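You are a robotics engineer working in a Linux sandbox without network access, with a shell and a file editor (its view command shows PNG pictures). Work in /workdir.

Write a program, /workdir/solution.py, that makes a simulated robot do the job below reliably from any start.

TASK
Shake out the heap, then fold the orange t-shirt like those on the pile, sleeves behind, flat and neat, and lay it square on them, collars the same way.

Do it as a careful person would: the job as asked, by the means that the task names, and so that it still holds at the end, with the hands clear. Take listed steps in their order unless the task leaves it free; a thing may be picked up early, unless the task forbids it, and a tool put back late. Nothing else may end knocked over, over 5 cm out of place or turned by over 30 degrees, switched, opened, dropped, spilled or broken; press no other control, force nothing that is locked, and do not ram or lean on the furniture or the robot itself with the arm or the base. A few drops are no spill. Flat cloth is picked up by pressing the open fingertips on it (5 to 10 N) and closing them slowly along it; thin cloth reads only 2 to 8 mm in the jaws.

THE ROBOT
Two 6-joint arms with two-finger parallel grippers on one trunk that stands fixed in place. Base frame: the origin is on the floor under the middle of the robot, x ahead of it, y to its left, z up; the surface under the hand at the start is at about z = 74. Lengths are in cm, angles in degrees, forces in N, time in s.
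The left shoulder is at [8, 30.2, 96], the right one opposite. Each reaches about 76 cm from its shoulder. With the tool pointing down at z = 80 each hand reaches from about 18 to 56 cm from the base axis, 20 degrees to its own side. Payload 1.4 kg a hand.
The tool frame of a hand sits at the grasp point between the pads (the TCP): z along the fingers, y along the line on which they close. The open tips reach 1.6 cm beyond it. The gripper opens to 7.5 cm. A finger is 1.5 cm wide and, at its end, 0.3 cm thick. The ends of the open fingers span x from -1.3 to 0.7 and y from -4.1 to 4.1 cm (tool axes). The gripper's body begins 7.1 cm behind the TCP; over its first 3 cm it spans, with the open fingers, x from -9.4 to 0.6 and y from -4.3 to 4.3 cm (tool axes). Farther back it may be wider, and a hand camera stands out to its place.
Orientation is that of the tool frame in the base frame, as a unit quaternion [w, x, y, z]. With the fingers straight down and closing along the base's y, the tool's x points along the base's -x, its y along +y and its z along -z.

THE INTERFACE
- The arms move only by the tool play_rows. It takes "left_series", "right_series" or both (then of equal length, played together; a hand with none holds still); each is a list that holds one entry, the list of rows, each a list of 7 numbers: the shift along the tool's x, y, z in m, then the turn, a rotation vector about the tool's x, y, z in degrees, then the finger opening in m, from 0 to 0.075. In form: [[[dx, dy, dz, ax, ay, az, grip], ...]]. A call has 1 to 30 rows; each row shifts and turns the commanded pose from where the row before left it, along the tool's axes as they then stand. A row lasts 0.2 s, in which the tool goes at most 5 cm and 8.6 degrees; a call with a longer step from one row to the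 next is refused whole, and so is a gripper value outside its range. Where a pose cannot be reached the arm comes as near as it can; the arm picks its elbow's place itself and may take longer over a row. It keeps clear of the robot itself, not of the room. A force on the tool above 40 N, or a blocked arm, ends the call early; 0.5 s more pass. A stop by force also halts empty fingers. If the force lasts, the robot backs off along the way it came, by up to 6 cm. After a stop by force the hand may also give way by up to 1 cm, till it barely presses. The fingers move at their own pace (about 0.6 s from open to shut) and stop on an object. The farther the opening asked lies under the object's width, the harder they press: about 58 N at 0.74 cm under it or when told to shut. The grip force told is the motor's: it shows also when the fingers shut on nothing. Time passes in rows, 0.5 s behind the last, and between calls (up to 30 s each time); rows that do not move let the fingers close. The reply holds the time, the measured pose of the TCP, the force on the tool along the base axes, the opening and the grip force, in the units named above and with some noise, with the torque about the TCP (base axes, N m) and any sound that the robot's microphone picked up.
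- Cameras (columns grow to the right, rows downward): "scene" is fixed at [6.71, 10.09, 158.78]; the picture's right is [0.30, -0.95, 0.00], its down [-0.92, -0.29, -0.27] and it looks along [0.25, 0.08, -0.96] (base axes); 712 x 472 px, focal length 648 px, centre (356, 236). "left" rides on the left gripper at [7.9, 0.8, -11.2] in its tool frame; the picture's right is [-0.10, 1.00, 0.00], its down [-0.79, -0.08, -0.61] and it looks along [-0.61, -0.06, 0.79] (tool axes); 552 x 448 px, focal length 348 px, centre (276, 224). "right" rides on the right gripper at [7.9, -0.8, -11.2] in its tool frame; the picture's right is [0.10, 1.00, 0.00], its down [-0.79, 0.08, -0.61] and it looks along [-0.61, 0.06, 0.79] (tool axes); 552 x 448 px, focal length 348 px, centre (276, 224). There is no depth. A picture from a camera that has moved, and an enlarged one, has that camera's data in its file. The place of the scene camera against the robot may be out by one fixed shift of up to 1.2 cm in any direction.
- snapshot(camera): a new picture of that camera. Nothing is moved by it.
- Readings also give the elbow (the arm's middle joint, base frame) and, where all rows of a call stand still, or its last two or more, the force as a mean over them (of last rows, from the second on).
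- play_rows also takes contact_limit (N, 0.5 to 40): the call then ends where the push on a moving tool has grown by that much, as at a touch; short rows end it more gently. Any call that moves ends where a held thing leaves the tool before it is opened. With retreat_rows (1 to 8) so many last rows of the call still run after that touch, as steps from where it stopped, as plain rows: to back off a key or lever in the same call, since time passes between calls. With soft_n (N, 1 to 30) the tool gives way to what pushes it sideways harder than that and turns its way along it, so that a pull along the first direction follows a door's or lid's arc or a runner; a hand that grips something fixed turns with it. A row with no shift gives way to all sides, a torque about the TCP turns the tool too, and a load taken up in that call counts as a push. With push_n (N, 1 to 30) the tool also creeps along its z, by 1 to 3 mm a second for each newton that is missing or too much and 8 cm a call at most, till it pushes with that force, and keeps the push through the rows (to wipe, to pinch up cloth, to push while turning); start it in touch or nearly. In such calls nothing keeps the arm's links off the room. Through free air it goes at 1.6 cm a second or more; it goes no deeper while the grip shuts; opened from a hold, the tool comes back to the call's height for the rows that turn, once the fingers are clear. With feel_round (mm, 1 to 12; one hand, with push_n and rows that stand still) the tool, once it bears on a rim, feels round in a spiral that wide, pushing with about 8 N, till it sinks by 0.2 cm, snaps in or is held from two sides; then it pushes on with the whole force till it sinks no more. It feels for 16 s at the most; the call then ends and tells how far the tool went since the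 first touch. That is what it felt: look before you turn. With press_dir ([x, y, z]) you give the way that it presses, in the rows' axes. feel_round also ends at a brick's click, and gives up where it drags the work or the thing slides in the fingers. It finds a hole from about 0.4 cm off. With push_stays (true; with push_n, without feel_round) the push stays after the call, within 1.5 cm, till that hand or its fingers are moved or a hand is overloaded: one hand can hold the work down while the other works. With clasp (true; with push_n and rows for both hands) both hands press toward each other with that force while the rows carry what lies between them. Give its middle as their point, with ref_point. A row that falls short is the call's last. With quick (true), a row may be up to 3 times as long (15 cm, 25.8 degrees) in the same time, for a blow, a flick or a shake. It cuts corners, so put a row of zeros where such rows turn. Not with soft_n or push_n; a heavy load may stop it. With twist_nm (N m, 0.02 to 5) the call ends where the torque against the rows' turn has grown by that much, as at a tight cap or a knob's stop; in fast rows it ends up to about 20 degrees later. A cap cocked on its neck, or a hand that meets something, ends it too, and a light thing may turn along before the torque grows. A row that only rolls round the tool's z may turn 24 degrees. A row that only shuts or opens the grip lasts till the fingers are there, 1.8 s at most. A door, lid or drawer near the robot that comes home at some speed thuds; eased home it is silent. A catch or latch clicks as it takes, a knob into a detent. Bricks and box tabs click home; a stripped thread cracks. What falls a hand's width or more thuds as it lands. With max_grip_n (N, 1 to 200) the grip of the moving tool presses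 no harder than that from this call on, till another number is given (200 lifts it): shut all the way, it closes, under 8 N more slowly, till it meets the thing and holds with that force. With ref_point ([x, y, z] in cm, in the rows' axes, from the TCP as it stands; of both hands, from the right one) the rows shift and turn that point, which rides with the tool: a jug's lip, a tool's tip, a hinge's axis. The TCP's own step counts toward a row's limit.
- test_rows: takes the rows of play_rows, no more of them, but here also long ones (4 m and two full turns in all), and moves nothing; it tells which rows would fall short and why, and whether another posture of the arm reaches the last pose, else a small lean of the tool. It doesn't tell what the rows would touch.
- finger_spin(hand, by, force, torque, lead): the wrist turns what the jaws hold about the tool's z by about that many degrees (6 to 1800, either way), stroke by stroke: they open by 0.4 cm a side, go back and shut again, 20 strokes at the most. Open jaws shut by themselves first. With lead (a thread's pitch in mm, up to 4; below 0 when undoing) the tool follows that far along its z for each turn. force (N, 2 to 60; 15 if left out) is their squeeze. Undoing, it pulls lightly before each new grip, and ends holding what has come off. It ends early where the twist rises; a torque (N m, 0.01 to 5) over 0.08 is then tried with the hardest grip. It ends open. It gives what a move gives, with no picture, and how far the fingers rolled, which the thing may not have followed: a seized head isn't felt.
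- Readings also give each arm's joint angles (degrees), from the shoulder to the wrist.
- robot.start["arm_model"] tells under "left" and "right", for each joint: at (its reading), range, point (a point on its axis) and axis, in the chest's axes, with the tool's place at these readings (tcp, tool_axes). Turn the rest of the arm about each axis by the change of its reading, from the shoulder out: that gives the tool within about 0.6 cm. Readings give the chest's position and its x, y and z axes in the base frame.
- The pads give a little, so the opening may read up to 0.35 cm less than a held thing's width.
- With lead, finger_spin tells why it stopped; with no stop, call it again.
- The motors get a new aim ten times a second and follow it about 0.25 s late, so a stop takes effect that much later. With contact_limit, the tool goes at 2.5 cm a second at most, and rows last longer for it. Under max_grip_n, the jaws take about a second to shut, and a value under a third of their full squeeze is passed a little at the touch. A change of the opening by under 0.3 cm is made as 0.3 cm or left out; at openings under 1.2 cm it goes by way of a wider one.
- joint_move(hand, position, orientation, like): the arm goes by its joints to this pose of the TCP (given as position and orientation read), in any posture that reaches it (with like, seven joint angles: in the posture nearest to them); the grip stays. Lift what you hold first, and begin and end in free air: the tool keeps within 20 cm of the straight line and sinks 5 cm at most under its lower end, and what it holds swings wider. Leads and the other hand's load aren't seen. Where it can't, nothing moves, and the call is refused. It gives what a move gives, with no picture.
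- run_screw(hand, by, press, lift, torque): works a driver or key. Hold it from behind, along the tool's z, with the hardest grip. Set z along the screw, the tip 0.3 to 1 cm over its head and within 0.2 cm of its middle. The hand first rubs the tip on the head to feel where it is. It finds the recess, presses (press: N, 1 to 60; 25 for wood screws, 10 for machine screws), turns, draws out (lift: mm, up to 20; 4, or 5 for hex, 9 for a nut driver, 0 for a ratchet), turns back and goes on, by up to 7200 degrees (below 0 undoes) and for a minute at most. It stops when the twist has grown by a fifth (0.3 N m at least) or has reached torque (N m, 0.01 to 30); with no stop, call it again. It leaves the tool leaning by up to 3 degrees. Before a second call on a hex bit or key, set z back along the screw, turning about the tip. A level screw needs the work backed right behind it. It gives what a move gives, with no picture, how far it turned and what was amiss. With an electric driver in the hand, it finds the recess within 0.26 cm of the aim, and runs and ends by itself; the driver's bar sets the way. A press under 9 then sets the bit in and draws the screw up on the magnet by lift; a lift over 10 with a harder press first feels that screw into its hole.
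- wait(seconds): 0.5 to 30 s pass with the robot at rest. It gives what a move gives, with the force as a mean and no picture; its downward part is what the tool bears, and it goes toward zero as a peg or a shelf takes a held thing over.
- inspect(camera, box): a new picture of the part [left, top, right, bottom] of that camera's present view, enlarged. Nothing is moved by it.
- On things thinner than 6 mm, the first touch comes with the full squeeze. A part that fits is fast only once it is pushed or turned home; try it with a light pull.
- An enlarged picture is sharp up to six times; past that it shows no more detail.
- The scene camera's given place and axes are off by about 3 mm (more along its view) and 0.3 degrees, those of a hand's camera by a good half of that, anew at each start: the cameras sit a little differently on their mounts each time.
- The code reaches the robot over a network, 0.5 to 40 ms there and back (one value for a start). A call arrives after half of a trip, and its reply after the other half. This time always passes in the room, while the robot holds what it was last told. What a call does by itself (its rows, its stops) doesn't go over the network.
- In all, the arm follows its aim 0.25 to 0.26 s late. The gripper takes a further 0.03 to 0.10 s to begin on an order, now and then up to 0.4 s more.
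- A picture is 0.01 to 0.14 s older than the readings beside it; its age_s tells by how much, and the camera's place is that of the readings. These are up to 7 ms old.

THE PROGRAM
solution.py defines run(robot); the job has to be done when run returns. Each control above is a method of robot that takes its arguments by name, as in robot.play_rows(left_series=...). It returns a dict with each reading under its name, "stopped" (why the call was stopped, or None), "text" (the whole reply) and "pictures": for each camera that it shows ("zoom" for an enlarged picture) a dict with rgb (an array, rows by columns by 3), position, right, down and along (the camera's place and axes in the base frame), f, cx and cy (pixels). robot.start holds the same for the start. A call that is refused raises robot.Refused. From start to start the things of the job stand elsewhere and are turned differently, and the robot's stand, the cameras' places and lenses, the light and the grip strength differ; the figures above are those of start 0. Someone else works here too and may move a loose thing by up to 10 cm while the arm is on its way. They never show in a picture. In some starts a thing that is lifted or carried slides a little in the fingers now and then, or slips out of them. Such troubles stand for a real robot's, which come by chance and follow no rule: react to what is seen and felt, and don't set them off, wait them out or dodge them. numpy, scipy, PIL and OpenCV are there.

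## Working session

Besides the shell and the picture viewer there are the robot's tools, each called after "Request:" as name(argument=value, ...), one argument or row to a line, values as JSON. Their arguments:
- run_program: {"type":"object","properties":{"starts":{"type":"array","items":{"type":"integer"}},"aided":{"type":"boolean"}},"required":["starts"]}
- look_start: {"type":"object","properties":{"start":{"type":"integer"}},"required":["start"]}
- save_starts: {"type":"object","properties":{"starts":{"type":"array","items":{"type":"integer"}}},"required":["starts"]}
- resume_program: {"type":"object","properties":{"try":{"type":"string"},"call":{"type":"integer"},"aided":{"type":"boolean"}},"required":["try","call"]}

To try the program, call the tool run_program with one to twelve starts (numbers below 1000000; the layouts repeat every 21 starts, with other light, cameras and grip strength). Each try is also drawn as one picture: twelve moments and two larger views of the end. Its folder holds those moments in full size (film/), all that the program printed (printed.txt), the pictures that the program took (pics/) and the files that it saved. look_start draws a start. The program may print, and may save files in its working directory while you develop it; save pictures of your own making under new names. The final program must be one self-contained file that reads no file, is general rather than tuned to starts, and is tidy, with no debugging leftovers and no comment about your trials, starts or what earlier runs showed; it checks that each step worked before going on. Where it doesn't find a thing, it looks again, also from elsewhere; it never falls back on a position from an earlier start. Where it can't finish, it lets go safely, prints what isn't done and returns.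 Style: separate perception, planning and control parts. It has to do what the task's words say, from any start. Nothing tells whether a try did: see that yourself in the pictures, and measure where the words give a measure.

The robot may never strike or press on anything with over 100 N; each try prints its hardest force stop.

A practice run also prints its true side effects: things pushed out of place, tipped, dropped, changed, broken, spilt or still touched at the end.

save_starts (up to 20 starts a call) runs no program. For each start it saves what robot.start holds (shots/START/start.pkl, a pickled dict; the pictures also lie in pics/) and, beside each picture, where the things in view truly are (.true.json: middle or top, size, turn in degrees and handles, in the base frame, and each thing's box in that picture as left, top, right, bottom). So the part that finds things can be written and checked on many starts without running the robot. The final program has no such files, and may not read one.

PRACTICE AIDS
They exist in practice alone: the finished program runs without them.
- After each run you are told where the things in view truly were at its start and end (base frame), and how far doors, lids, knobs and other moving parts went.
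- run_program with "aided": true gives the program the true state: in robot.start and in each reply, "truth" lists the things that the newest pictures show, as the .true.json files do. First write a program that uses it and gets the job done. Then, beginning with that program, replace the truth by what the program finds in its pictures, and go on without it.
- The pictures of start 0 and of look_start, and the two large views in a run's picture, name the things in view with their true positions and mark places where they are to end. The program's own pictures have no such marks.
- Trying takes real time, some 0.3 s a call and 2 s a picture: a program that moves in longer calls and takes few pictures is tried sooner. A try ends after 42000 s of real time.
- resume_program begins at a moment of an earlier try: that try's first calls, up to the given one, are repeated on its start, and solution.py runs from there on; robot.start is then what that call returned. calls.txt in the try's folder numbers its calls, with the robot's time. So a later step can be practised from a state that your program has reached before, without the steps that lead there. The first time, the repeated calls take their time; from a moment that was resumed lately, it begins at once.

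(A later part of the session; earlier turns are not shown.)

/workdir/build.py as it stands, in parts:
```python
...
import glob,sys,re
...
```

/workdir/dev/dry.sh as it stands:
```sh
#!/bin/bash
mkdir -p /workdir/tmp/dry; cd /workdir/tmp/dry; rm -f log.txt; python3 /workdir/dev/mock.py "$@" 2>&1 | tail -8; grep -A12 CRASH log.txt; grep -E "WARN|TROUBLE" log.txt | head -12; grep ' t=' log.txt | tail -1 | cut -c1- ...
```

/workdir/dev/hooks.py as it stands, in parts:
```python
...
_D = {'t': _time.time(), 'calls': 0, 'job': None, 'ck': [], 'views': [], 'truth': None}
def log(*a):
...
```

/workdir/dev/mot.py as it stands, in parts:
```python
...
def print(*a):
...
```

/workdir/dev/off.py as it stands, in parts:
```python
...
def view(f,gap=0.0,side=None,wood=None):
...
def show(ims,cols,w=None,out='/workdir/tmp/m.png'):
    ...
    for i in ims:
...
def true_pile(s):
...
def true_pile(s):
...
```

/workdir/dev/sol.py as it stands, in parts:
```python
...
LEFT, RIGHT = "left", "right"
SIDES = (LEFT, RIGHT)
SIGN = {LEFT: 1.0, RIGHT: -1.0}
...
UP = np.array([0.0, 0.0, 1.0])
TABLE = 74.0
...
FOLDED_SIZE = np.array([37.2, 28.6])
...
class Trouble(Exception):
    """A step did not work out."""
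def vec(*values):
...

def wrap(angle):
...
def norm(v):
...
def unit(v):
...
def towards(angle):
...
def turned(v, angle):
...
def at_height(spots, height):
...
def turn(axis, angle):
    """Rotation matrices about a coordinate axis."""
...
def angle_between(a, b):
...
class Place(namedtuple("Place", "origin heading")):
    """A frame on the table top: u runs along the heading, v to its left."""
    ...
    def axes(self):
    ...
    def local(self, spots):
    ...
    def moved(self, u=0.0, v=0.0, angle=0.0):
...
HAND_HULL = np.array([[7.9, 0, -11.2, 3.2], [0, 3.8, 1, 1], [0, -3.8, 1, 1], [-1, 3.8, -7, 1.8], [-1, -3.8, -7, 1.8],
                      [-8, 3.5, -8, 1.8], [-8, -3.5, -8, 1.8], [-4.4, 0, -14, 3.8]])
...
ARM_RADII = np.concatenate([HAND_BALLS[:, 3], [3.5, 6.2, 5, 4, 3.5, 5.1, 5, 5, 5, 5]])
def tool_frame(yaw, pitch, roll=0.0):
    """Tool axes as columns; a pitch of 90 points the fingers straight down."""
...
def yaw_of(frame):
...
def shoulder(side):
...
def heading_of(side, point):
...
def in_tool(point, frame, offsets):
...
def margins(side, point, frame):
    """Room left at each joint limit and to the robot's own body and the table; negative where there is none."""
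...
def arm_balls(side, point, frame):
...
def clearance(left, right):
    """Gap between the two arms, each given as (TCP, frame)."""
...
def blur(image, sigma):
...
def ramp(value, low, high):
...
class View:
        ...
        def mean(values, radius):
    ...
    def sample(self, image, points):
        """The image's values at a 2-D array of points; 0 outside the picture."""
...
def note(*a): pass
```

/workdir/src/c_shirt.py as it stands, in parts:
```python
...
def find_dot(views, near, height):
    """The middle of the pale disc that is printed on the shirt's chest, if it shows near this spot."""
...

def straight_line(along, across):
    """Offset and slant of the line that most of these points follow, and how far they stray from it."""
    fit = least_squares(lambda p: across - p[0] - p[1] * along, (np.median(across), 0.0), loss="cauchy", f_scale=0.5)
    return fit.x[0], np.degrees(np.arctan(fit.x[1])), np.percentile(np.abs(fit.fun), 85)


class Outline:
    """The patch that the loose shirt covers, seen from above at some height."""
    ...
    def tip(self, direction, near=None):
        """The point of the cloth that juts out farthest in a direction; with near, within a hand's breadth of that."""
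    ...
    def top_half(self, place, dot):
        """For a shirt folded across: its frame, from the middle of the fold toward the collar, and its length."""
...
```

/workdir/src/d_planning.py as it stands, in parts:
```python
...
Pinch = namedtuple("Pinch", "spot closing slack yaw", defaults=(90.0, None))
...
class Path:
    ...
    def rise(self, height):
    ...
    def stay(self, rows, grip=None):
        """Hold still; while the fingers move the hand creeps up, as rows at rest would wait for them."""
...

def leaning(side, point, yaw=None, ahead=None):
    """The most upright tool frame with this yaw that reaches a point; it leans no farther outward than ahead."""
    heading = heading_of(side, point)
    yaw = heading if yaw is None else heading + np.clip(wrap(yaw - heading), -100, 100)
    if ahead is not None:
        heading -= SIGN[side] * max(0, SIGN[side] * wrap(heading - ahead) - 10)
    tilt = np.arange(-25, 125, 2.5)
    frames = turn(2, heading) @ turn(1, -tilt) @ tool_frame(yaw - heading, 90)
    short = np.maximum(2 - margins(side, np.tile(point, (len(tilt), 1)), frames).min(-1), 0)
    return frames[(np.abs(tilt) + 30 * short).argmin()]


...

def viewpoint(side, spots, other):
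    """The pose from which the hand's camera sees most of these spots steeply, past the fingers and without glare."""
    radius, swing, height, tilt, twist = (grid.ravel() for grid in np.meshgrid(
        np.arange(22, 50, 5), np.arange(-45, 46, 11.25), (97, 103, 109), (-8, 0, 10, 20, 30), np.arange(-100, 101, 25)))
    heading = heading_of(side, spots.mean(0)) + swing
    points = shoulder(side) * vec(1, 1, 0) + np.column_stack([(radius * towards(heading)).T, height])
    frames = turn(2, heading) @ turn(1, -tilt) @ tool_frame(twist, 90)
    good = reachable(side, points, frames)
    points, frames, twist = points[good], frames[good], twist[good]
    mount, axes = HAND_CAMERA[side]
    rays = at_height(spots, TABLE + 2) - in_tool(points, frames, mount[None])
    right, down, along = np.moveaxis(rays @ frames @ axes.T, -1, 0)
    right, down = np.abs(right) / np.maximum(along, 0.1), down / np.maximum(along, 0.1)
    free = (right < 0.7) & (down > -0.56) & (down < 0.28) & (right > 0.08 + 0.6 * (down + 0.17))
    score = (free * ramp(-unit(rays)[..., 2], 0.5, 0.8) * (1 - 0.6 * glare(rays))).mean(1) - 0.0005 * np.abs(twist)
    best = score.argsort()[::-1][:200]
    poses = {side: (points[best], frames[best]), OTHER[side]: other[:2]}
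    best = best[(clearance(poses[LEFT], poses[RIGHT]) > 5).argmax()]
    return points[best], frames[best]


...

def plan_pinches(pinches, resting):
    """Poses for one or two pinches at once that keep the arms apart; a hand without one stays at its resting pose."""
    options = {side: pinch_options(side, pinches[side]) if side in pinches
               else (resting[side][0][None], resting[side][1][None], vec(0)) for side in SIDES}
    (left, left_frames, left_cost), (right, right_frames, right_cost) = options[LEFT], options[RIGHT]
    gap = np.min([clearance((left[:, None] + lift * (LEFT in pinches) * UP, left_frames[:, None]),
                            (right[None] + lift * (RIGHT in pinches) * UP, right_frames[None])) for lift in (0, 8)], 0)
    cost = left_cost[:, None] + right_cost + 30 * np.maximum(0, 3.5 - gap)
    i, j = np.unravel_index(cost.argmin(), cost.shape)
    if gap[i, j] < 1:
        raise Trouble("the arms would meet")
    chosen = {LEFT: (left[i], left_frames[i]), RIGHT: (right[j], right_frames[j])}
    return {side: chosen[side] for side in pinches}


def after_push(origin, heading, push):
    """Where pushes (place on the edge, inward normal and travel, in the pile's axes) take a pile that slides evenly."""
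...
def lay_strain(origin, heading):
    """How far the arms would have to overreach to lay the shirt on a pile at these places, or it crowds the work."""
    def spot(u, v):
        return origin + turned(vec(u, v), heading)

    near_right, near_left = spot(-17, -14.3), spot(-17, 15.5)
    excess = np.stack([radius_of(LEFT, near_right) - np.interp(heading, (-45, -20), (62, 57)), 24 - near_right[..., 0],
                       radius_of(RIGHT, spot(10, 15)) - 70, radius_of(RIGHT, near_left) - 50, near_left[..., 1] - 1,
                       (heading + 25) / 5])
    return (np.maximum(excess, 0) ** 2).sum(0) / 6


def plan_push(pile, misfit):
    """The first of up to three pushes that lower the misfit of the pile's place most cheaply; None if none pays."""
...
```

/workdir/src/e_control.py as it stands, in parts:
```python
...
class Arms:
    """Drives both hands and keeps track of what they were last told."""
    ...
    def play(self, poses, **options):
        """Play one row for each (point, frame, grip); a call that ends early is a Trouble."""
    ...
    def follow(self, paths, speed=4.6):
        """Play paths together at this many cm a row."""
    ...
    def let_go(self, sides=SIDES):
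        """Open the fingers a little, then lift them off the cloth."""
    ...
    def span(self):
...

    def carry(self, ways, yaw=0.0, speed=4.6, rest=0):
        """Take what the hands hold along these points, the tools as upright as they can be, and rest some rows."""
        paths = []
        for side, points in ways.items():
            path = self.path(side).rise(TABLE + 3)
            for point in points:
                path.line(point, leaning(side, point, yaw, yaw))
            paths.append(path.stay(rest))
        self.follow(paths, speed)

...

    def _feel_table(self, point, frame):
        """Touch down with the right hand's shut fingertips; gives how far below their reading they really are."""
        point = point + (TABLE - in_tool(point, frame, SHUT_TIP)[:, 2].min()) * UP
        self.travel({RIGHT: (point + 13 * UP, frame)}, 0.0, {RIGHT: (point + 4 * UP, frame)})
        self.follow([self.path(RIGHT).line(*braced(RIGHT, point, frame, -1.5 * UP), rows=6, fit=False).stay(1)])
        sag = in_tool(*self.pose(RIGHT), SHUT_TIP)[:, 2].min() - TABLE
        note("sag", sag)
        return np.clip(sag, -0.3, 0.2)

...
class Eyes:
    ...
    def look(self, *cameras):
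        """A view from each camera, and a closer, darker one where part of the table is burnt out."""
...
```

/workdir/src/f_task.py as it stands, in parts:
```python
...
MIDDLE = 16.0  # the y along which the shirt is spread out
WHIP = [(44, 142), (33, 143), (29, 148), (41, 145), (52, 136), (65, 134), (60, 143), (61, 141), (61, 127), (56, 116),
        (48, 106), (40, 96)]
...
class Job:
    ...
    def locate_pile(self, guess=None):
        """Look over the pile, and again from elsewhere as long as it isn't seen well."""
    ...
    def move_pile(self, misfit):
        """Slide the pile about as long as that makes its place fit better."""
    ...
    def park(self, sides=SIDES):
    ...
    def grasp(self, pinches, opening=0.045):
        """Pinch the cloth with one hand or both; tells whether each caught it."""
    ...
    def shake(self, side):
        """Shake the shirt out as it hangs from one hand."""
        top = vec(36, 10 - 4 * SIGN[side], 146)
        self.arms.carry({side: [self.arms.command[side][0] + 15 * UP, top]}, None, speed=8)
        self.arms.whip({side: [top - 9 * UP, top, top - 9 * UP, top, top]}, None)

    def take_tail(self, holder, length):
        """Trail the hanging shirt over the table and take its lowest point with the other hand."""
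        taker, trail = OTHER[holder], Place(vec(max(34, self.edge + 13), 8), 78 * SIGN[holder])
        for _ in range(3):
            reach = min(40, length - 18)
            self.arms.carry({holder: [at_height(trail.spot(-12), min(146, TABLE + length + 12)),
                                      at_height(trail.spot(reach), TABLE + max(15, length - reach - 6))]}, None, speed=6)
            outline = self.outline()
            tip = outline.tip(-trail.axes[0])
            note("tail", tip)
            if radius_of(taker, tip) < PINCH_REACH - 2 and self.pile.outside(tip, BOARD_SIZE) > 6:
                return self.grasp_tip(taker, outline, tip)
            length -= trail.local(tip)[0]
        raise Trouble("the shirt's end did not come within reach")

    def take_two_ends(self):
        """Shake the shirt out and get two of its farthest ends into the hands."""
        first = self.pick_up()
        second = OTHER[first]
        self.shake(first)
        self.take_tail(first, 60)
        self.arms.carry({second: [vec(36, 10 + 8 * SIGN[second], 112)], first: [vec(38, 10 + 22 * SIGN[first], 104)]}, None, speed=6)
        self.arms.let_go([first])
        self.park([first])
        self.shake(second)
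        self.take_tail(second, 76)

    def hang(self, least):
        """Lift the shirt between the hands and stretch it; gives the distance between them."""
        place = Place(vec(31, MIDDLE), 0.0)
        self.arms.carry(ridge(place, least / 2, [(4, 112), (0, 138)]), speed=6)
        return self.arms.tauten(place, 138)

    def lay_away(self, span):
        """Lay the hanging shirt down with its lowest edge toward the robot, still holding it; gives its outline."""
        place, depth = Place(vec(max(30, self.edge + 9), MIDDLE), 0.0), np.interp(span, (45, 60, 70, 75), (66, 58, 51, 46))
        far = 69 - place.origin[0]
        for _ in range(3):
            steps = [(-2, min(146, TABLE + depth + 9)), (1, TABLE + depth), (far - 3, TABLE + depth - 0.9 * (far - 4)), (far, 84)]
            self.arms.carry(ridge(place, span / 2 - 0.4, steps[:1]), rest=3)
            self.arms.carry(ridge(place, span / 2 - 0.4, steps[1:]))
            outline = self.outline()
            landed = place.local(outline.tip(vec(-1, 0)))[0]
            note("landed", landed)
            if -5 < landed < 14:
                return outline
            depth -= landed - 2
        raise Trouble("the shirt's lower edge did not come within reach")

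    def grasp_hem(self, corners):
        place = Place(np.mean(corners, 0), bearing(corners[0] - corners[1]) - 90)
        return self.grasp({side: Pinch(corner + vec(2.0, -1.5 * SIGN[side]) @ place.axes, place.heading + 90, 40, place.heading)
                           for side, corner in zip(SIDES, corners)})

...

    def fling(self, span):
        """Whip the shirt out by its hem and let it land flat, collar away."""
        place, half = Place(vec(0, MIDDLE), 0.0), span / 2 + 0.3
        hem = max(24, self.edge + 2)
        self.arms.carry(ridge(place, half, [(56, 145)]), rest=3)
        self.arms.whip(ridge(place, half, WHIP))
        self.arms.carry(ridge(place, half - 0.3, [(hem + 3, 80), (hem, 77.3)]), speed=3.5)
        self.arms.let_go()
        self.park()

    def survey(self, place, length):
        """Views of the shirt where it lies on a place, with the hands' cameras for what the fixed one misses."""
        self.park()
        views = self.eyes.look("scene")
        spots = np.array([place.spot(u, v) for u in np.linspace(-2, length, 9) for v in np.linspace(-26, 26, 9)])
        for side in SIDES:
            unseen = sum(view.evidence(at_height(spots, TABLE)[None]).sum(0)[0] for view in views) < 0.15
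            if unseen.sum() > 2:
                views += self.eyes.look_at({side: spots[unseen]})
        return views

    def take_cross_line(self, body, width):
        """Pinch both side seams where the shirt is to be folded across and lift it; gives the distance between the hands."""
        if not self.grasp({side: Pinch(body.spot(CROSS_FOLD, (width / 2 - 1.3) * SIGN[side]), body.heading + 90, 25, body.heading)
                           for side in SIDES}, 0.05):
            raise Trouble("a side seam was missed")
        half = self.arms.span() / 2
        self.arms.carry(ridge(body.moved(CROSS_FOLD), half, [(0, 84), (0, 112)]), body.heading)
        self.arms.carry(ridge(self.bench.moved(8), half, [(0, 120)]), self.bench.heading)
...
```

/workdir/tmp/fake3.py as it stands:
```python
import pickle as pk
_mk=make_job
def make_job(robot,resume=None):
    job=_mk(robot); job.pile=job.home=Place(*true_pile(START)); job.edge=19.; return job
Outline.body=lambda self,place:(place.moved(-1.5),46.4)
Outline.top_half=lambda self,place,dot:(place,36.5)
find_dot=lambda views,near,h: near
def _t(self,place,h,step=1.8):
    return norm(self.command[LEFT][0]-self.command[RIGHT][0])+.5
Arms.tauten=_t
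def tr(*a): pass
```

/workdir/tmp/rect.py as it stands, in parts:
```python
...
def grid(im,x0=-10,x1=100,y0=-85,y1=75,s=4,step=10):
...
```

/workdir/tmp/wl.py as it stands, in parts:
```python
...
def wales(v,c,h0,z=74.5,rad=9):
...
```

```bash
cd /workdir
python3 - <<'E'
p='src/d_planning.py'; s=open(p).read()
a=s.index('def leaning'); b=s.index('def viewpoint')
s=s[:a]+'''def leaning(side, point, frame=None, ahead=None):
    """The tool frame nearest to this one that reaches a point; it leans no farther to the arm's own side than ahead."""
    heading = heading_of(side, point)
    frame = tool_frame(heading, 90) if frame is None else frame
    twist = wrap(yaw_of(frame) - heading)
    frame = turn(2, np.clip(twist, -100, 100) - twist) @ frame
    if ahead is not None:
        heading -= SIGN[side] * max(0, SIGN[side] * wrap(heading - ahead) - 10)
    tilt = np.arange(-50, 125, 2.5)
    frames = turn(2, heading) @ turn(1, -tilt) @ turn(2, -heading) @ frame
    short = np.maximum(2 - margins(side, np.tile(point, (len(tilt), 1)), frames).min(-1), 0)
    return frames[(np.abs(tilt) + 30 * short).argmin()]


def parked(side):
    """A pose that leaves the scene camera's view of the table free."""
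    point = at_height(shoulder(side)[:2] + 26 * towards(62 * SIGN[side]), 100)
    return point, leaning(side, point)


def way(side, *points):
    """Poses for one hand through these points, its tool as upright as it can be."""
    return {side: [(point, leaning(side, point)) for point in points]}


class Ridge(namedtuple("Ridge", "half twists", defaults=((0.0, 0.0),))):
    """The line of cloth between the hands: half its length, and each tool's yaw against the way that it faces."""

    def wider(self, by):
        return self._replace(half=self.half + by / 2)

    def way(self, place, steps):
        """Poses for both hands through steps (u, height[, forward tilt[, right hand higher by]]) along a place's axis."""
        poses = {side: [] for side in SIDES}
        for step in steps:
            u, height, tilt, slope = (*step, 0.0, 0.0)[:4]
            for side, twist in zip(SIDES, self.twists):
                point = at_height(place.spot(u, SIGN[side] * np.sqrt(self.half ** 2 - slope ** 2 / 4)), height - SIGN[side] * slope / 2)
                frame = turn(2, place.heading) @ turn(1, -tilt) @ tool_frame(twist, 90)
                poses[side].append((point, leaning(side, point, frame, place.heading + (45 if abs(twist) > 45 else 0) * SIGN[side])))
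        return poses


'''+s[b:]
open(p,'w').write(s)

p='src/e_control.py'; s=open(p).read()
a=s.index('    def carry('); b=s.index('    def _feel_table')
s=s[:a]+'''    def ridge(self, heading):
        """The ridge that the hands hold now, if it faces this way."""
        return Ridge(self.span() / 2, tuple(wrap(yaw_of(self.command[side][1]) - heading) for side in SIDES))

    def carry(self, ways, speed=4.6, rest=0):
        """Take what the hands hold through these poses, then rest some rows."""
        paths = []
        for side, poses in ways.items():
            path = self.path(side).rise(TABLE + 3)
            for pose in poses:
                path.line(*pose)
            paths.append(path.stay(rest))
        self.follow(paths, speed)

    def whip(self, ways):
        """Throw what the hands hold through these poses, one quick row for each."""
        rows = {side: [] for side in ways}
        for side, poses in ways.items():
            _, frame, grip = self.command[side]
            for point, wanted in poses:
                spin = Rotation.from_matrix(frame.T @ wanted).as_rotvec(degrees=True)
                frame = frame @ Rotation.from_rotvec(spin * min(1, 20 / max(norm(spin), 1e-6)), degrees=True).as_matrix()
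                rows[side].append((point, frame, grip))
        self.play(rows, quick=True)

    def tauten(self, ridge, place, height, step):
        """Draw the hands apart till the cloth holds them back; gives the ridge at its own length."""
        while ridge.half < 41 and 2 * ridge.half - self.span() < 2.4:
            ridge = ridge.wider(step)
            self.carry(ridge.way(place, [(0, height)]), speed=1.8)
        note("taut", 2 * ridge.half, self.span())
        return ridge.wider(-1.3 * (2 * ridge.half - self.span()))

'''+s[b:]
open(p,'w').write(s)

p='src/c_shirt.py'; s=open(p).read()
s=s.replace('''def straight_line(''','''def knit_heading(view, near, height):
    """The way in which the knit's ribs, and so the shirt's length, run round a place; None if they don't show."""
    offsets = np.stack(np.mgrid[-60:61, -60:61], -1) * 0.2
    points = at_height(near.origin + offsets, height)
    weight = (cv2.erode(view.sample(view.cloth, points), np.ones((5, 5))) > 0.6) * ramp(norm(offsets), 12, 6)
    shade = view.sample(view.shade, points)
    spectrum = np.abs(np.fft.fft2(np.clip(shade - blur(shade, 4), -0.04, 0.04) * weight, (1024, 1024)))
    headings = near.heading + np.arange(-25, 25.1, 0.5)
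    waves = towards(headings + 90)[..., None] / np.arange(1.1, 1.45, 0.02) * 0.2 * 1024
    strength = spectrum[tuple(waves.round().astype(int))].max(1)
    note("knit", headings[strength.argmax()], strength.max() / (np.median(strength) + 1e-9))
    return headings[strength.argmax()] if strength.max() > 4 * np.median(strength) else None


def straight_line(''')
open(p,'w').write(s)

p='src/f_task.py'; s=open(p).read()
s=s.replace('''self.arms.carry({side: [self.arms.command[side][0] + 15 * UP, top]}, None, speed=8)''','''self.arms.carry(way(side, self.arms.command[side][0] + 15 * UP, top), speed=8)''')
s=s.replace('''self.arms.whip({side: [top - 9 * UP, top, top - 9 * UP, top, top]}, None)''','''self.arms.whip(way(side, top - 9 * UP, top, top - 9 * UP, top, top))''')
s=s.replace('''self.arms.carry({holder: [at_height(trail.spot(-12), min(146, TABLE + length + 12)),
                                      at_height(trail.spot(reach), TABLE + max(15, length - reach - 6))]}, None, speed=6)''','''self.arms.carry(way(holder, at_height(trail.spot(-12), min(146, TABLE + length + 12)),
                                at_height(trail.spot(reach), TABLE + max(15, length - reach - 6))), speed=6)''')
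s=s.replace('''self.arms.carry({second: [vec(36, 10 + 8 * SIGN[second], 112)], first: [vec(38, 10 + 22 * SIGN[first], 104)]}, None, speed=6)''','''self.arms.carry({**way(second, vec(36, 10 + 8 * SIGN[second], 112)), **way(first, vec(38, 10 + 22 * SIGN[first], 104))}, speed=6)''')
a=s.index('    def hang('); b=s.index('    def grasp_hem')
s=s[:a]+'''    def hang(self, least):
        """Lift the shirt between the hands, this far apart at least, and stretch it."""
        place, ridge = Place(vec(31, MIDDLE), 0.0), Ridge(least / 2)
        self.arms.carry(ridge.way(place, [(4, 112), (0, 138)]), speed=6)
        return self.arms.tauten(ridge, place, 138, 3.6)

    def lay_away(self, ridge):
        """Lay the hanging shirt down with its lowest edge toward the robot, still holding it; gives its outline."""
        place, ridge = Place(vec(max(30, self.edge + 9), MIDDLE), 0.0), ridge.wider(-0.8)
        far, depth = 69 - place.origin[0], np.interp(2 * ridge.half, (45, 60, 70, 75), (66, 58, 51, 46))
        for _ in range(3):
            self.arms.carry(ridge.way(place, [(-2, min(146, TABLE + depth + 9))]), rest=3)
            self.arms.carry(ridge.way(place, [(1, TABLE + depth), (far - 3, TABLE + max(10, depth - 0.9 * (far - 4))), (far, 84)]))
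            outline = self.outline()
            landed = place.local(outline.tip(vec(-1, 0)))[0]
            note("landed", landed)
            if -5 < landed < 14:
                return outline
            depth -= landed - 2
        raise Trouble("the shirt's lower edge did not come within reach")

'''+s[b:]
a=s.index('    def fling('); b=s.index('    def survey')
s=s[:a]+'''    def fling(self, ridge):
        """Whip the shirt out by its hem and let it land flat, collar away; gives the place of its hem."""
        place, hem = Place(vec(0, MIDDLE), 0.0), max(24, self.edge + 2)
        self.arms.carry(ridge.wider(0.6).way(place, [(56, 145)]), rest=3)
        self.arms.whip(ridge.wider(0.6).way(place, WHIP))
        self.arms.carry(ridge.way(place, [(hem + 3, 80), (hem, 77.3)]), speed=3.5)
        self.arms.let_go()
        return place.moved(hem - 1.5)

'''+s[b:]
a=s.index('    def take_cross_line')
s=s[:a]+'''    def take_cross_line(self, line, width):
        """Pinch both side seams on the line along which the shirt is to be folded across, and lift it."""
        if not self.grasp({side: Pinch(line.spot(0, (width / 2 - 2.2) * SIGN[side]), line.heading, 25, line.heading + 80)
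                           for side in SIDES}):
            raise Trouble("a side seam was missed")
        ridge = self.arms.ridge(line.heading).wider(-1)
        note("ridge", ridge)
        self.arms.carry(ridge.way(line, [(0, 84), (2, 104)]))
        self.arms.carry(ridge.way(self.bench, [(26, 116)]))
        return self.arms.tauten(ridge, self.bench.moved(26), 116, 1.2)

    def take_side_line(self, top):
        """Pinch all layers at both ends of the line along which the right side is to be folded, and lift them."""
        ends = {LEFT: 1.8, RIGHT: 28.6}
        if not self.grasp({side: Pinch(top.spot(ends[side], -FOLDED_SIZE[1] / 2), top.heading + 90, 20, top.heading) for side in SIDES}):
            raise Trouble("the side of the shirt was missed")
        line = top.moved(np.mean([*ends.values()]), -FOLDED_SIZE[1] / 2, 90)
        ridge = self.arms.ridge(line.heading).wider(-0.5)
        note("ridge", ridge)
        self.arms.carry(ridge.way(line, [(0, 84), (4, 100), (6, 120)]), speed=3.5)
        return ridge
'''
open(p,'w').write(s)
E
cat > dev/t_k.py <<'E'
def tr(job, place, cams=('scene',)):
    job.eyes.look(*cams); t=[x for x in _D['last']['truth'] if x['name']=='orange t-shirt'][0]
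    log('   LOCAL', [np.round(place.local(vec(*c)),1).tolist() for c in t['own_corners']+[t['neck']]], 'box', [np.round(place.local(vec(*c)),1).tolist() for c in t['corners']], t['lies_open'], t['top_z'])
def go(robot):
    job = make_job(robot, '038_start48'); A=job.arms
    views = job.eyes.look('scene')
    o = Outline(views, job.pile); dot = find_dot(views, vec(69,MIDDLE), TABLE+0.4)
    body, width = o.body(Place(vec(24,MIDDLE),0.0)); note('res', body, width, body.local(dot))
    job.bench = P = Place(vec(37, 33), -38.0)
    ridge = job.take_cross_line(body.moved(body.local(dot)[0]-15.0), width)
    A.carry(ridge.wider(.5).way(P, [(33,112)]), rest=2)
    A.carry(ridge.wider(.5).way(P, [(32,108),(26,103.5),(2,81,15),(-1,77.3,25)]), speed=3.5)
    tr(job, P.moved(-1))
    A.let_go()
    views = job.survey(P, 30); o = Outline(views, job.pile); dot=find_dot(views, P.spot(14), TABLE+0.8); o.top_half(P, dot); knit_heading(views[0], P.moved(16), TABLE+.8)
    job.home = job.pile
    job.move_pile(lay_strain)
    views = job.survey(P, 30); o = Outline(views, job.pile); dot=find_dot(views, P.spot(14), TABLE+0.8); top,L=o.top_half(P, dot); h=knit_heading(views[0], P.moved(16), TABLE+.8)
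    top = Place(dot, h).moved(-top.local(dot)[0]); note('top', top)
    ridge = job.take_side_line(top)
    Q = job.pile.moved(-18.3+15.2, 0, 90)
    A.carry(ridge.way(Q, [(-6.3,129)]), speed=3.5)
    ridge = A.tauten(ridge, Q.moved(-6.3), 129, 0.9)
    for extra, steps in [(0.8, [(-2.3,123),(15.7,110.4),(11.7,107.9),(-13.3,84.4),(-14.3,82.2)]),
                         (2.0, [(-2.3,123),(15.7,110.4,0,4),(11.7,107.9,0,4),(-11.3,86,20),(-14.3,82.2,30)])]:
        A.carry(ridge.wider(extra).way(Q, [(0,110),(-6.3,129)][(extra<1):]), rest=3); tr(job, job.pile)
        A.carry(ridge.wider(extra).way(Q, steps), speed=2.5); tr(job, job.pile)
    A.let_go(); job.park(); tr(job, job.pile)
    job.locate_pile(job.pile)
    job.move_pile(job.off_home); job.park(); tr(job, job.pile)
E
python3 build.py dev dev/t_k.py; cat >> tmp/fake3.py <<'E'
Arms.tauten=lambda self,ridge,place,h,step: ridge
knit_heading=lambda v,near,h: near.heading
find_pile=lambda views,guess=None:(guess or Place(*true_pile(START)),1.0)
_sp=Arms.span
E
for s in 3 1 19 9 7; do echo == $s; bash dev/dry.sh $s /workdir/tmp/fake3.py; done; grep -E "ridge|push|hover" tmp/dry/log.txt | cut -c1-200
```

```text
== 3
WARN clearance carry 0.3
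WARN clearance carry 1.5
WARN clearance carry -1.6
WARN clearance let_go -1.6
#63 [travel<park] 0s t=98.2 | l [ 18.2  53.  100. ] e[ 0. -0
== 1
WARN clearance carry 0.8
WARN clearance carry 0.0
WARN clearance let_go -0.1
#73 [travel<park] 0s t=102.0 | l [ 18.2  53.  100. ] e[0. 0.
== 19
WARN clearance carry -2.9
WARN clearance carry -0.9
WARN clearance carry -3.7
WARN clearance let_go -4.2
#77 [travel<park] 0s t=110.8 | l [ 18.2  53.  100. ] e[0. 0.
== 9
#57 [travel<park] 0s t=92.6 | l [ 18.2  53.  100. ] e[-0.  0
== 7
WARN clearance carry 0.0
WARN clearance carry 1.1
WARN clearance carry -3.7
WARN clearance let_go -3.7
#67 [travel<park] 0s t=107.0 | l [ 18.2  53.  100. ] e[ 0. -
#2 [travel<hover<grasp] 0s t=2.3 | l [54.  37.  77.6] e[0. 0. 0.] 0d F[ 0 -1  0] g4.5 | r [54.  -5.6 77.5] e[0. 0. 0.] 0d F[0 0 0] g4.5
   hover l [54. 37.] c0 r [54. -5.] c0
   ridge Ridge(half=np.float64(21.603799584999916), twists=(np.float64(93.25940090974666), np.float64(92.24573154153006)))
   push [-12.  -15.5   0.    1.   19. ] (43.5,-19.1,-23.8) 0.76
   push cost 5.73
#17 [travel<_feel_table<push_pile] 1s t=26.9 | r [ 29.6 -53.2  79.8] e[-0. -0.  0.] 0d F[0 0 0] g0.3
#18 [_feel_table<push_pile<move_pile] 0s t=28.8 | r [ 29.1 -52.7  74.9] e[-0. -0.  0.] 0d F[0 0 0] g0.3
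#19 [push_pile<move_pile] 0s t=29.7 | r [ 29.5 -51.7  75.7] e[-0. -0.  0.] 0d F[0 0 0] g0.3
#20 [push_pile<move_pile] 0s t=30.6 | r [ 29.5 -49.2  75.7] e[-0. -0.  0.] 0d F[0 0 0] g0.3
#21 [push_pile<move_pile] 0s t=31.7 | r [ 28.1 -44.4  75.7] e[-0. -0.  0.] 0d F[0 0 0] g0.3
#22 [push_pile<move_pile] 0s t=32.8 | r [ 27.1 -40.5  75.7] e[-0. -0.  0.] 0d F[0 0 0] g0.3
#23 [push_pile<move_pile] 0s t=33.9 | r [ 26.5 -36.5  75.7] e[-0. -0.  0.] 0d F[0 0 0] g0.3
#24 [push_pile<move_pile] 0s t=35.0 | r [ 26.3 -32.5  75.7] e[-0. -0.  0.] 0d F[0 0 0] g0.3
#25 [push_pile<move_pile] 0s t=36.1 | r [ 26.4 -28.5  75.7] e[-0. -0.  0.] 0d F[0 0 0] g0.3
#26 [push_pile<move_pile] 0s t=37.6 | r [ 24.6 -32.6  88.5] e[-0. -0.  0.] 0d F[0 0 0] g0.3
#37 [travel<hover<grasp] 0s t=52.2 | l [29.3 20.9 77.5] e[0. 0. 0.] 0d F[ 0 -1  0] g4.5 | r [49.9  4.6 77.3] e[-0.  0.  0.] 0d F[0 0 0] g4.5
   hover l [29.6 20.6] c52 r [50.7  4.1] c52
   ridge Ridge(half=np.float64(13.827405656236634), twists=(np.float64(-88.6106750877945), np.float64(-79.02098738529595)))
   push [-12.   15.5   0.   -1.   19. ] (40.9,-32.3,2.0) 0.0
   push cost 7.4
#53 [travel<_feel_table<push_pile] 0s t=89.4 | r [40.2  4.6 79.7] e[-0.  0. -0.] 0d F[0 0 0] g0.3
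#54 [_feel_table<push_pile<move_pile] 0s t=91.3 | r [39.5  4.  74. ] e[-0.  0. -0.] 0d F[0 0 0] g0.3
#55 [push_pile<move_pile] 0s t=92.2 | r [39.6  3.2 75.6] e[-0.  0. -0.] 0d F[0 0 0] g0.3
#56 [push_pile<move_pile] 0s t=93.1 | r [38.6  0.9 75.6] e[-0.  0. -0.] 0d F[0 0 0] g0.3
#57 [push_pile<move_pile] 0s t=94.2 | r [35.7 -3.  75.7] e[-0.  0. -0.] 0d F[0 0 0] g0.3
#58 [push_pile<move_pile] 0s t=95.3 | r [33.3 -6.3 75.7] e[-0.  0. -0.] 0d F[0 0 0] g0.3
#59 [push_pile<move_pile] 0s t=96.4 | r [31.3 -9.8 75.7] e[-0.  0. -0.] 0d F[0 0 0] g0.3
#60 [push_pile<move_pile] 0s t=97.5 | r [ 29.5 -13.4  75.7] e[-0.  0. -0.] 0d F[0 0 0] g0.3
#61 [push_pile<move_pile] 0s t=98.6 | r [ 28.2 -17.2  75.7] e[-0. -0. -0.] 0d F[0 0 0] g0.3
#62 [push_pile<move_pile] 0s t=100.1 | r [ 28.  -12.7  88.5] e[-0.  0. -0.] 0d F[0 0 0] g0.3
```

```bash
cd /workdir/dev; cat > /workdir/tmp/cl.py <<'E'
import sys; sys.path.insert(0,'/workdir/dev')
from off import *
for pile in [Place(vec(43.5,-19.1),-23.8),Place(vec(48,-20),-27),Place(vec(50,-22),-35),Place(vec(52,-26),-45),Place(vec(47,-20),-40)]:
    Q=pile.moved(-3.1,0,90)
    for tw in ((-90,-90),(-90,-60)):
      W=Ridge(13.8,tw).way(Q,[(-6.3,129),(15.7,110.4),(-11.3,86,20),(-14.3,82.2),(-14.3,82.2,30)])
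      for l,r in zip(W[LEFT],W[RIGHT]):
        a,b=arm_balls(LEFT,*l),arm_balls(RIGHT,*r); D=norm(a[:,None]-b[None])-ARM_RADII[:,None]-ARM_RADII; i,j=np.unravel_index(D.argmin(),D.shape)
        print(pile.origin,pile.heading,tw,l[0],r[0],'z',np.round(np.degrees(np.arcsin(Q.axes@l[1][:2,2]))),np.round(np.degrees(np.arcsin(Q.axes@r[1][:2,2]))),'gap',round(D.min(),1),i,j,round(margins(LEFT,*l).min(),1),round(margins(RIGHT,*r).min(),1))
      break
E
python3 /workdir/tmp/cl.py
```

```text
[ 43.5 -19.1] -23.8 (-90, -90) [ 25.5 -18.  129. ] [ 50.7 -29.2 129. ] z [-43. -45.] [ 33. -50.] gap 8.0 2 13 4.4 2.5
[ 43.5 -19.1] -23.8 (-90, -90) [ 34.4   2.1 110.4] [ 59.6  -9.1 110.4] z [ -9. -26.] [ 34. -34.] gap 8.9 6 0 5.2 3.5
[ 43.5 -19.1] -23.8 (-90, -90) [ 23.5 -22.6  86. ] [ 48.7 -33.8  86. ] z [ -1. -30.] [20. -0.] gap -1.0 10 18 4.7 17.2
[ 43.5 -19.1] -23.8 (-90, -90) [ 22.3 -25.4  82.2] [ 47.5 -36.5  82.2] z [-14. -20.] [ 0. -0.] gap 0.7 10 18 4.8 16.4
[ 43.5 -19.1] -23.8 (-90, -90) [ 22.3 -25.4  82.2] [ 47.5 -36.5  82.2] z [  5. -37.] [30.  0.] gap -3.0 10 17 -1.1 22.0
[ 48. -20.] -27 (-90, -90) [ 30.1 -17.9 129. ] [ 54.7 -30.5 129. ] z [-36. -53.] [ 34. -52.] gap 8.5 2 13 3.5 3.7
[ 48. -20.] -27 (-90, -90) [ 40.1   1.7 110.4] [ 64.7 -10.9 110.4] z [ -7. -32.] [ 38. -38.] gap 11.1 6 15 4.0 3.0
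[ 48. -20.] -27 (-90, -90) [ 27.8 -22.4  86. ] [ 52.4 -34.9  86. ] z [ -3. -28.] [20. -0.] gap 1.7 10 19 3.6 7.6
[ 48. -20.] -27 (-90, -90) [ 26.4 -25.1  82.2] [ 51.  -37.6  82.2] z [-18. -20.] [ 0. -0.] gap 2.6 10 19 4.5 5.8
[ 48. -20.] -27 (-90, -90) [ 26.4 -25.1  82.2] [ 51.  -37.6  82.2] z [ -0. -33.] [30. -0.] gap 0.7 10 18 1.7 13.3
[ 50. -22.] -35 (-90, -90) [ 32.5 -17.5 129. ] [ 55.2 -33.3 129. ] z [-26. -63.] [ 34. -52.] gap 9.6 2 13 4.2 3.7
[ 50. -22.] -35 (-90, -90) [ 45.2   0.6 110.4] [ 67.8 -15.3 110.4] z [ -1. -40.] [ 42. -36.] gap 12.0 2 0 3.1 2.1
[ 50. -22.] -35 (-90, -90) [ 29.7 -21.6  86. ] [ 52.3 -37.4  86. ] z [  3. -29.] [20. -0.] gap 3.1 10 19 2.3 9.3
[ 50. -22.] -35 (-90, -90) [ 28.  -24.   82.2] [ 50.6 -39.9  82.2] z [-15. -23.] [-0. -0.] gap 4.4 10 11 4.5 6.3
[ 50. -22.] -35 (-90, -90) [ 28.  -24.   82.2] [ 50.6 -39.9  82.2] z [  8. -33.] [30. -0.] gap 1.7 10 18 0.4 16.8
[ 52. -26.] -45 (-90, -90) [ 35.6 -18.5 129. ] [ 55.1 -38.  129. ] z [-14. -76.] [ 34. -52.] gap 10.6 2 13 2.0 3.5
[ 52. -26.] -45 (-90, -90) [ 51.2  -2.9 110.4] [ 70.7 -22.5 110.4] z [  7. -52.] [ 46. -35.] gap 12.0 2 0 4.0 4.2
[ 52. -26.] -45 (-90, -90) [ 32.1 -22.   86. ] [ 51.6 -41.6  86. ] z [  9. -34.] [20. -0.] gap 5.3 10 19 4.2 11.1
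[ 52. -26.] -45 (-90, -90) [ 29.9 -24.2  82.2] [ 49.5 -43.7  82.2] z [-10. -28.] [ 0. -0.] gap 6.5 10 11 3.9 7.0
[ 52. -26.] -45 (-90, -90) [ 29.9 -24.2  82.2] [ 49.5 -43.7  82.2] z [ 16. -34.] [30. -0.] gap 2.9 10 18 -1.2 20.4
[ 47. -20.] -40 (-90, -90) [ 30. -14. 129.] [ 51.1 -31.7 129. ] z [-21. -65.] [ 35. -48.] gap 11.7 2 13 4.8 4.0
[ 47. -20.] -40 (-90, -90) [ 44.1   2.9 110.4] [ 65.3 -14.9 110.4] z [  3. -37.] [ 43. -29.] gap 10.9 6 0 4.6 2.6
[ 47. -20.] -40 (-90, -90) [ 26.8 -17.8  86. ] [ 47.9 -35.5  86. ] z [  9. -22.] [20. -0.] gap 4.8 10 18 3.9 25.2
[ 47. -20.] -40 (-90, -90) [ 24.9 -20.1  82.2] [ 46.  -37.8  82.2] z [ -7. -13.] [ 0. -0.] gap 6.5 10 19 2.3 21.1
[ 47. -20.] -40 (-90, -90) [ 24.9 -20.1  82.2] [ 46.  -37.8  82.2] z [ 15. -26.] [30.  0.] gap 2.7 10 17 3.1 30.8
```

```bash
cd /workdir; python3 - <<'E'
p='src/d_planning.py'; s=open(p).read()
a=s.index('def leaning'); b=s.index('def parked')
s=s[:a]+'''def leaning(side, point):
    """The most upright tool frame that reaches a point."""
    tilt = np.arange(-25, 125, 2.5)
    frames = tool_frame(heading_of(side, point), 90 - tilt)
    short = np.maximum(2 - margins(side, np.tile(point, (len(tilt), 1)), frames).min(-1), 0)
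    return frames[(np.abs(tilt) + 30 * short).argmin()]


'''+s[b:]
a=s.index('    def way(self, place'); b=s.index('def viewpoint')
s=s[:a]+'''    def options(self, side, point, heading, tilt, before):
        """Poses at a point, tilted forward about this far, in which the hand is clear of the cloth that hangs from it."""
        forward, outward, twist = (grid.ravel() for grid in np.meshgrid(np.arange(-70, 116, 5), np.arange(-48, 49, 8), (-20, 0, 20)))
        frames = turn(1, -forward) @ turn(0, SIGN[side] * outward) @ tool_frame(self.twists[SIDES.index(side)] + twist, 90)
        hull = np.delete(HAND_HULL, (1, 2), 0)
        u, v, z = np.moveaxis(in_tool(np.zeros(3), frames, hull[:, :3]), -1, 0)
        fouling = 2 - (np.sqrt(u ** 2 + np.maximum(SIGN[side] * v, 0) ** 2 + np.maximum(z, 0) ** 2) - hull[:, 3]).min(-1)
        frames, points = turn(2, heading) @ frames, np.tile(point, (len(frames), 1))
        cost = (np.hypot(forward - tilt, outward) + 0.5 * np.maximum(outward - 8, 0) + 0.6 * np.abs(twist) + 10 * np.maximum(fouling, 0)
                + 30 * np.maximum(2 - margins(side, points, frames).min(-1), 0))
        if before:
            cost += 0.01 * angle_between(frames, before[-1][1]) ** 2
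        best = cost.argsort()[:30]
        return points[best], frames[best], cost[best]

    def way(self, place, steps):
        """Poses for both hands through steps (u, height[, forward tilt[, right hand higher by]]) along a place's axis."""
        poses = {side: [] for side in SIDES}
        for step in steps:
            u, height, tilt, slope = (*step, 0.0, 0.0)[:4]
            half = np.sqrt(self.half ** 2 - slope ** 2 / 4)
            chosen, _ = apart({side: self.options(side, at_height(place.spot(u, sign * half), height - sign * slope / 2),
                                                  place.heading, tilt, poses[side]) for side, sign in SIGN.items()})
            for side in SIDES:
                poses[side].append(chosen[side])
        return poses


def apart(options, lifted=()):
    """The cheapest pair of the hands' (points, frames, costs) that keeps the arms apart, also with some hands lifted; and their gap."""
    (left, left_frames, left_cost), (right, right_frames, right_cost) = options[LEFT], options[RIGHT]
    gap = np.min([clearance((left[:, None] + lift * (LEFT in lifted) * UP, left_frames[:, None]),
                            (right[None] + lift * (RIGHT in lifted) * UP, right_frames[None])) for lift in {0, 8 * bool(lifted)}], 0)
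    cost = left_cost[:, None] + right_cost + 30 * np.maximum(0, 3.5 - gap)
    i, j = np.unravel_index(cost.argmin(), cost.shape)
    return {LEFT: (left[i], left_frames[i]), RIGHT: (right[j], right_frames[j])}, gap[i, j]


'''+s[b:]
a=s.index('    (left, left_frames, left_cost), (right, right_frames, right_cost) = options[LEFT], options[RIGHT]', s.index('def plan_pinches')); b=s.index('    return {side: chosen[side] for side in pinches}')
s=s[:a]+'''    chosen, gap = apart(options, pinches)
    if gap < 1:
        raise Trouble("the arms would meet")
'''+s[b:]
s=s.replace('''    near_right, near_left = spot(-17, -14.3), spot(-17, 15.5)
''','''    near_right, near_left, root = spot(-17, -14.3), spot(-17, 15.5), shoulder(RIGHT)[:2]
    beside_arm = ((near_right - root) * turned(unit(spot(10, -14.3) - root), 90)).sum(-1)
''').replace('''near_left[..., 1] - 1,
                       (heading + 25) / 5])''','''near_left[..., 1] - 1,
                       12 - beside_arm])''')
open(p,'w').write(s)
E
python3 build.py dev dev/t_k.py; cd dev; cat > /workdir/tmp/cl.py <<'E'
import sys; sys.path.insert(0,'/workdir/dev')
from off import *
def rep(Q,W):
    for l,r in zip(W[LEFT],W[RIGHT]):
        f=lambda F: (int(np.degrees(np.arctan2(Q.axes[0]@F[:2,2],-F[2,2]))),int(np.degrees(np.arcsin(Q.axes[1]@F[:2,2]))))
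        print('  ',l[0],r[0],f(l[1]),f(r[1]),'gap',round(clearance(l,r),1),round(margins(LEFT,*l).min(),1),round(margins(RIGHT,*r).min(),1))
for s in (3,7,9,19):
    pile=true_pile(s); n=0
    while (p:=plan_push(pile,lay_strain)) is not None and n<4: pile=Place(*after_push(pile.origin,pile.heading,p)); n+=1
    print(s,n,pile,lay_strain(*pile)); Q=pile.moved(-3.1,0,90); t=time.time()
    W=Ridge(13.8,(-90,-85)).way(Q,[(-6.3,128),(-2.3,123),(15.7,110.4),(-11.3,86,20),(-14.3,82.2,30)]); print(time.time()-t); rep(Q,W)
Q=Place(vec(0,16),0.); rep(Q,Ridge(22.).way(Q,[(56,145)]+WHIP+[(27,80),(24,77.3)]))
for s in range(21):
    pile=true_pile(s); n=[]
    if pile is None: continue
    while (p:=plan_push(pile,lay_strain)) is not None and len(n)<4: pile=Place(*after_push(pile.origin,pile.heading,p)); n.append(int(p[4]))
    print(s,n,pile.origin,int(pile.heading),round(lay_strain(*pile),1),end='; ')
E
python3 /workdir/tmp/cl.py
```

```text
3 2 Place(origin=array([ 54. , -18.7]), heading=np.float64(-27.001560969624855)) 2.5599473362623946
0.1284792423248291
   [ 36.1 -16.6 128. ] [ 60.7 -29.2 128. ] (-70, -48) (95, -16) gap 17.2 2.1 5.0
   [ 37.9 -13.1 123. ] [ 62.5 -25.6 123. ] (-55, -48) (85, -16) gap 16.2 3.8 1.9
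   [ 46.1   3.  110.4] [ 70.7  -9.6 110.4] (-35, -32) (80, -24) gap 13.6 2.6 3.8
   [ 33.8 -21.1  86. ] [ 58.4 -33.6  86. ] (-14, -24) (35, -8) gap 7.5 3.6 6.8
   [ 32.5 -23.8  82.2] [ 57.1 -36.3  82.2] (-10, -32) (29, -8) gap 5.5 5.5 8.5
7 2 Place(origin=array([ 49.8, -23. ]), heading=np.float64(-39.30796425019089)) 0.030068692683613604
0.1183927059173584
   [ 32.7 -17.1 128. ] [ 54.1 -34.6 128. ] (-70, -47) (85, -8) gap 17.9 4.6 4.9
   [ 35.3 -14.  123. ] [ 56.6 -31.5 123. ] (-59, -47) (70, -16) gap 15.8 4.9 2.1
   [ 46.7  -0.1 110.4] [ 68.  -17.6 110.4] (-40, -39) (59, -24) gap 13.3 2.9 2.6
   [ 29.6 -21.   86. ] [ 50.9 -38.5  86. ] (-5, -24) (20, 0) gap 6.5 2.8 13.4
   [ 27.7 -23.3  82.2] [ 49.  -40.8  82.2] (5, -32) (29, 0) gap 3.5 2.8 22.0
9 1 Place(origin=array([ 53.8, -27.8]), heading=np.float64(-41.27729158020753)) 1.2452860622664987
0.11833429336547852
   [ 36.9 -21.4 128. ] [ 57.7 -39.6 128. ] (-70, -47) (95, -8) gap 17.8 -8.8 6.7
   [ 39.6 -18.4 123. ] [ 60.3 -36.6 123. ] (-70, -47) (85, -8) gap 18.5 1.4 2.1
   [ 51.4  -4.9 110.4] [ 72.2 -23.1 110.4] (-55, -47) (80, -16) gap 16.0 2.5 3.6
   [ 33.6 -25.2  86. ] [ 54.4 -43.4  86. ] (-20, -32) (29, 0) gap 10.6 3.1 3.4
   [ 31.7 -27.4  82.2] [ 52.4 -45.6  82.2] (-4, -39) (29, 0) gap 6.2 3.7 7.2
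19 2 Place(origin=array([ 51.8, -21.7]), heading=np.float64(-35.4061108805534)) 0.4184499320817891
0.12032938003540039
   [ 34.4 -17.  128. ] [ 56.9 -33.  128. ] (-70, -48) (90, -7) gap 17.9 4.3 5.4
   [ 36.7 -13.7 123. ] [ 59.2 -29.7 123. ] (-59, -48) (85, -7) gap 18.3 5.0 6.6
   [ 47.2   0.9 110.4] [ 69.7 -15.1 110.4] (-29, -40) (75, -16) gap 15.0 3.0 3.8
   [ 31.5 -21.1  86. ] [ 54.  -37.1  86. ] (-10, -24) (25, 0) gap 6.7 3.0 6.9
   [ 29.8 -23.5  82.2] [ 52.3 -39.5  82.2] (0, -32) (29, 0) gap 4.7 3.7 12.9
   [ 56.  38. 145.] [ 56.  -6. 145.] (115, 0) (115, 8) gap 32.5 3.6 -4.4
   [ 44.  38. 142.] [ 44.  -6. 142.] (95, 0) (100, 16) gap 32.4 2.8 2.1
   [ 33.  38. 143.] [ 33.  -6. 143.] (95, 0) (100, 8) gap 32.2 5.1 7.2
   [ 29.  38. 148.] [ 29.  -6. 148.] (100, -15) (105, 8) gap 32.6 5.4 2.8
   [ 41.  38. 145.] [ 41.  -6. 145.] (100, -7) (105, 16) gap 32.6 2.1 2.1
   [ 52.  38. 136.] [ 52.  -6. 136.] (90, -7) (95, 8) gap 32.3 4.3 2.4
   [ 65.  38. 134.] [ 65.  -6. 134.] (105, -7) (115, 8) gap 32.3 4.1 2.3
   [ 60.  38. 143.] [ 60.  -6. 143.] (115, 0) (115, 8) gap 32.5 2.2 -6.1
   [ 61.  38. 141.] [ 61.  -6. 141.] (115, 0) (115, 8) gap 32.5 5.3 -3.3
   [ 61.  38. 127.] [ 61.  -6. 127.] (80, 0) (90, 8) gap 32.2 2.2 3.8
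   [ 56.  38. 116.] [ 56.  -6. 116.] (55, 0) (59, 16) gap 32.4 5.6 4.5
   [ 48.  38. 106.] [ 48.  -6. 106.] (25, 0) (29, 8) gap 32.2 7.7 2.8
   [40. 38. 96.] [40. -6. 96.] (0, 0) (5, 0) gap 32.0 6.6 3.4
   [27. 38. 80.] [27. -6. 80.] (0, 0) (0, 0) gap 31.9 14.7 14.7
   [24.  38.  77.3] [24.  -6.  77.3] (0, 0) (0, 0) gap 31.4 5.4 5.4
0 [19] [ 53.  -30.1] -45 0.8; 1 [27] [ 48.3 -18.4] -29 1.7; 2 [21] [ 54.3 -24.7] -36 1.7; 3 [23, 7] [ 54.  -18.7] -27 2.6; 4 [19] [ 52.7 -26.6] -42 0.6; 5 [9, 25] [ 51.7 -23.3] -37 0.3; 7 [19, 11] [ 49.8 -23. ] -39 0.0; 8 [25] [ 46.1 -18.8] -32 1.2; 9 [15] [ 53.8 -27.8] -41 1.2; 10 [23] [ 58.1 -13.1] -14 15.0; 11 [21] [ 48.6 -22.4] -39 0.0; 12 [13, 35, 15] [ 21.2 -49. ] -133 0.3; 13 [25, 7] [ 50.  -20.5] -34 0.3; 14 [27] [ 45.6 -18.8] -31 1.4; 15 [19] [ 53.4 -23.2] -37 1.0; 16 [25, 7] [ 54.  -18.5] -26 2.6; 18 [7, 31] [ 46.3 -24.1] -43 0.0; 19 [11, 29] [ 51.8 -21.7] -35 0.4; 
```

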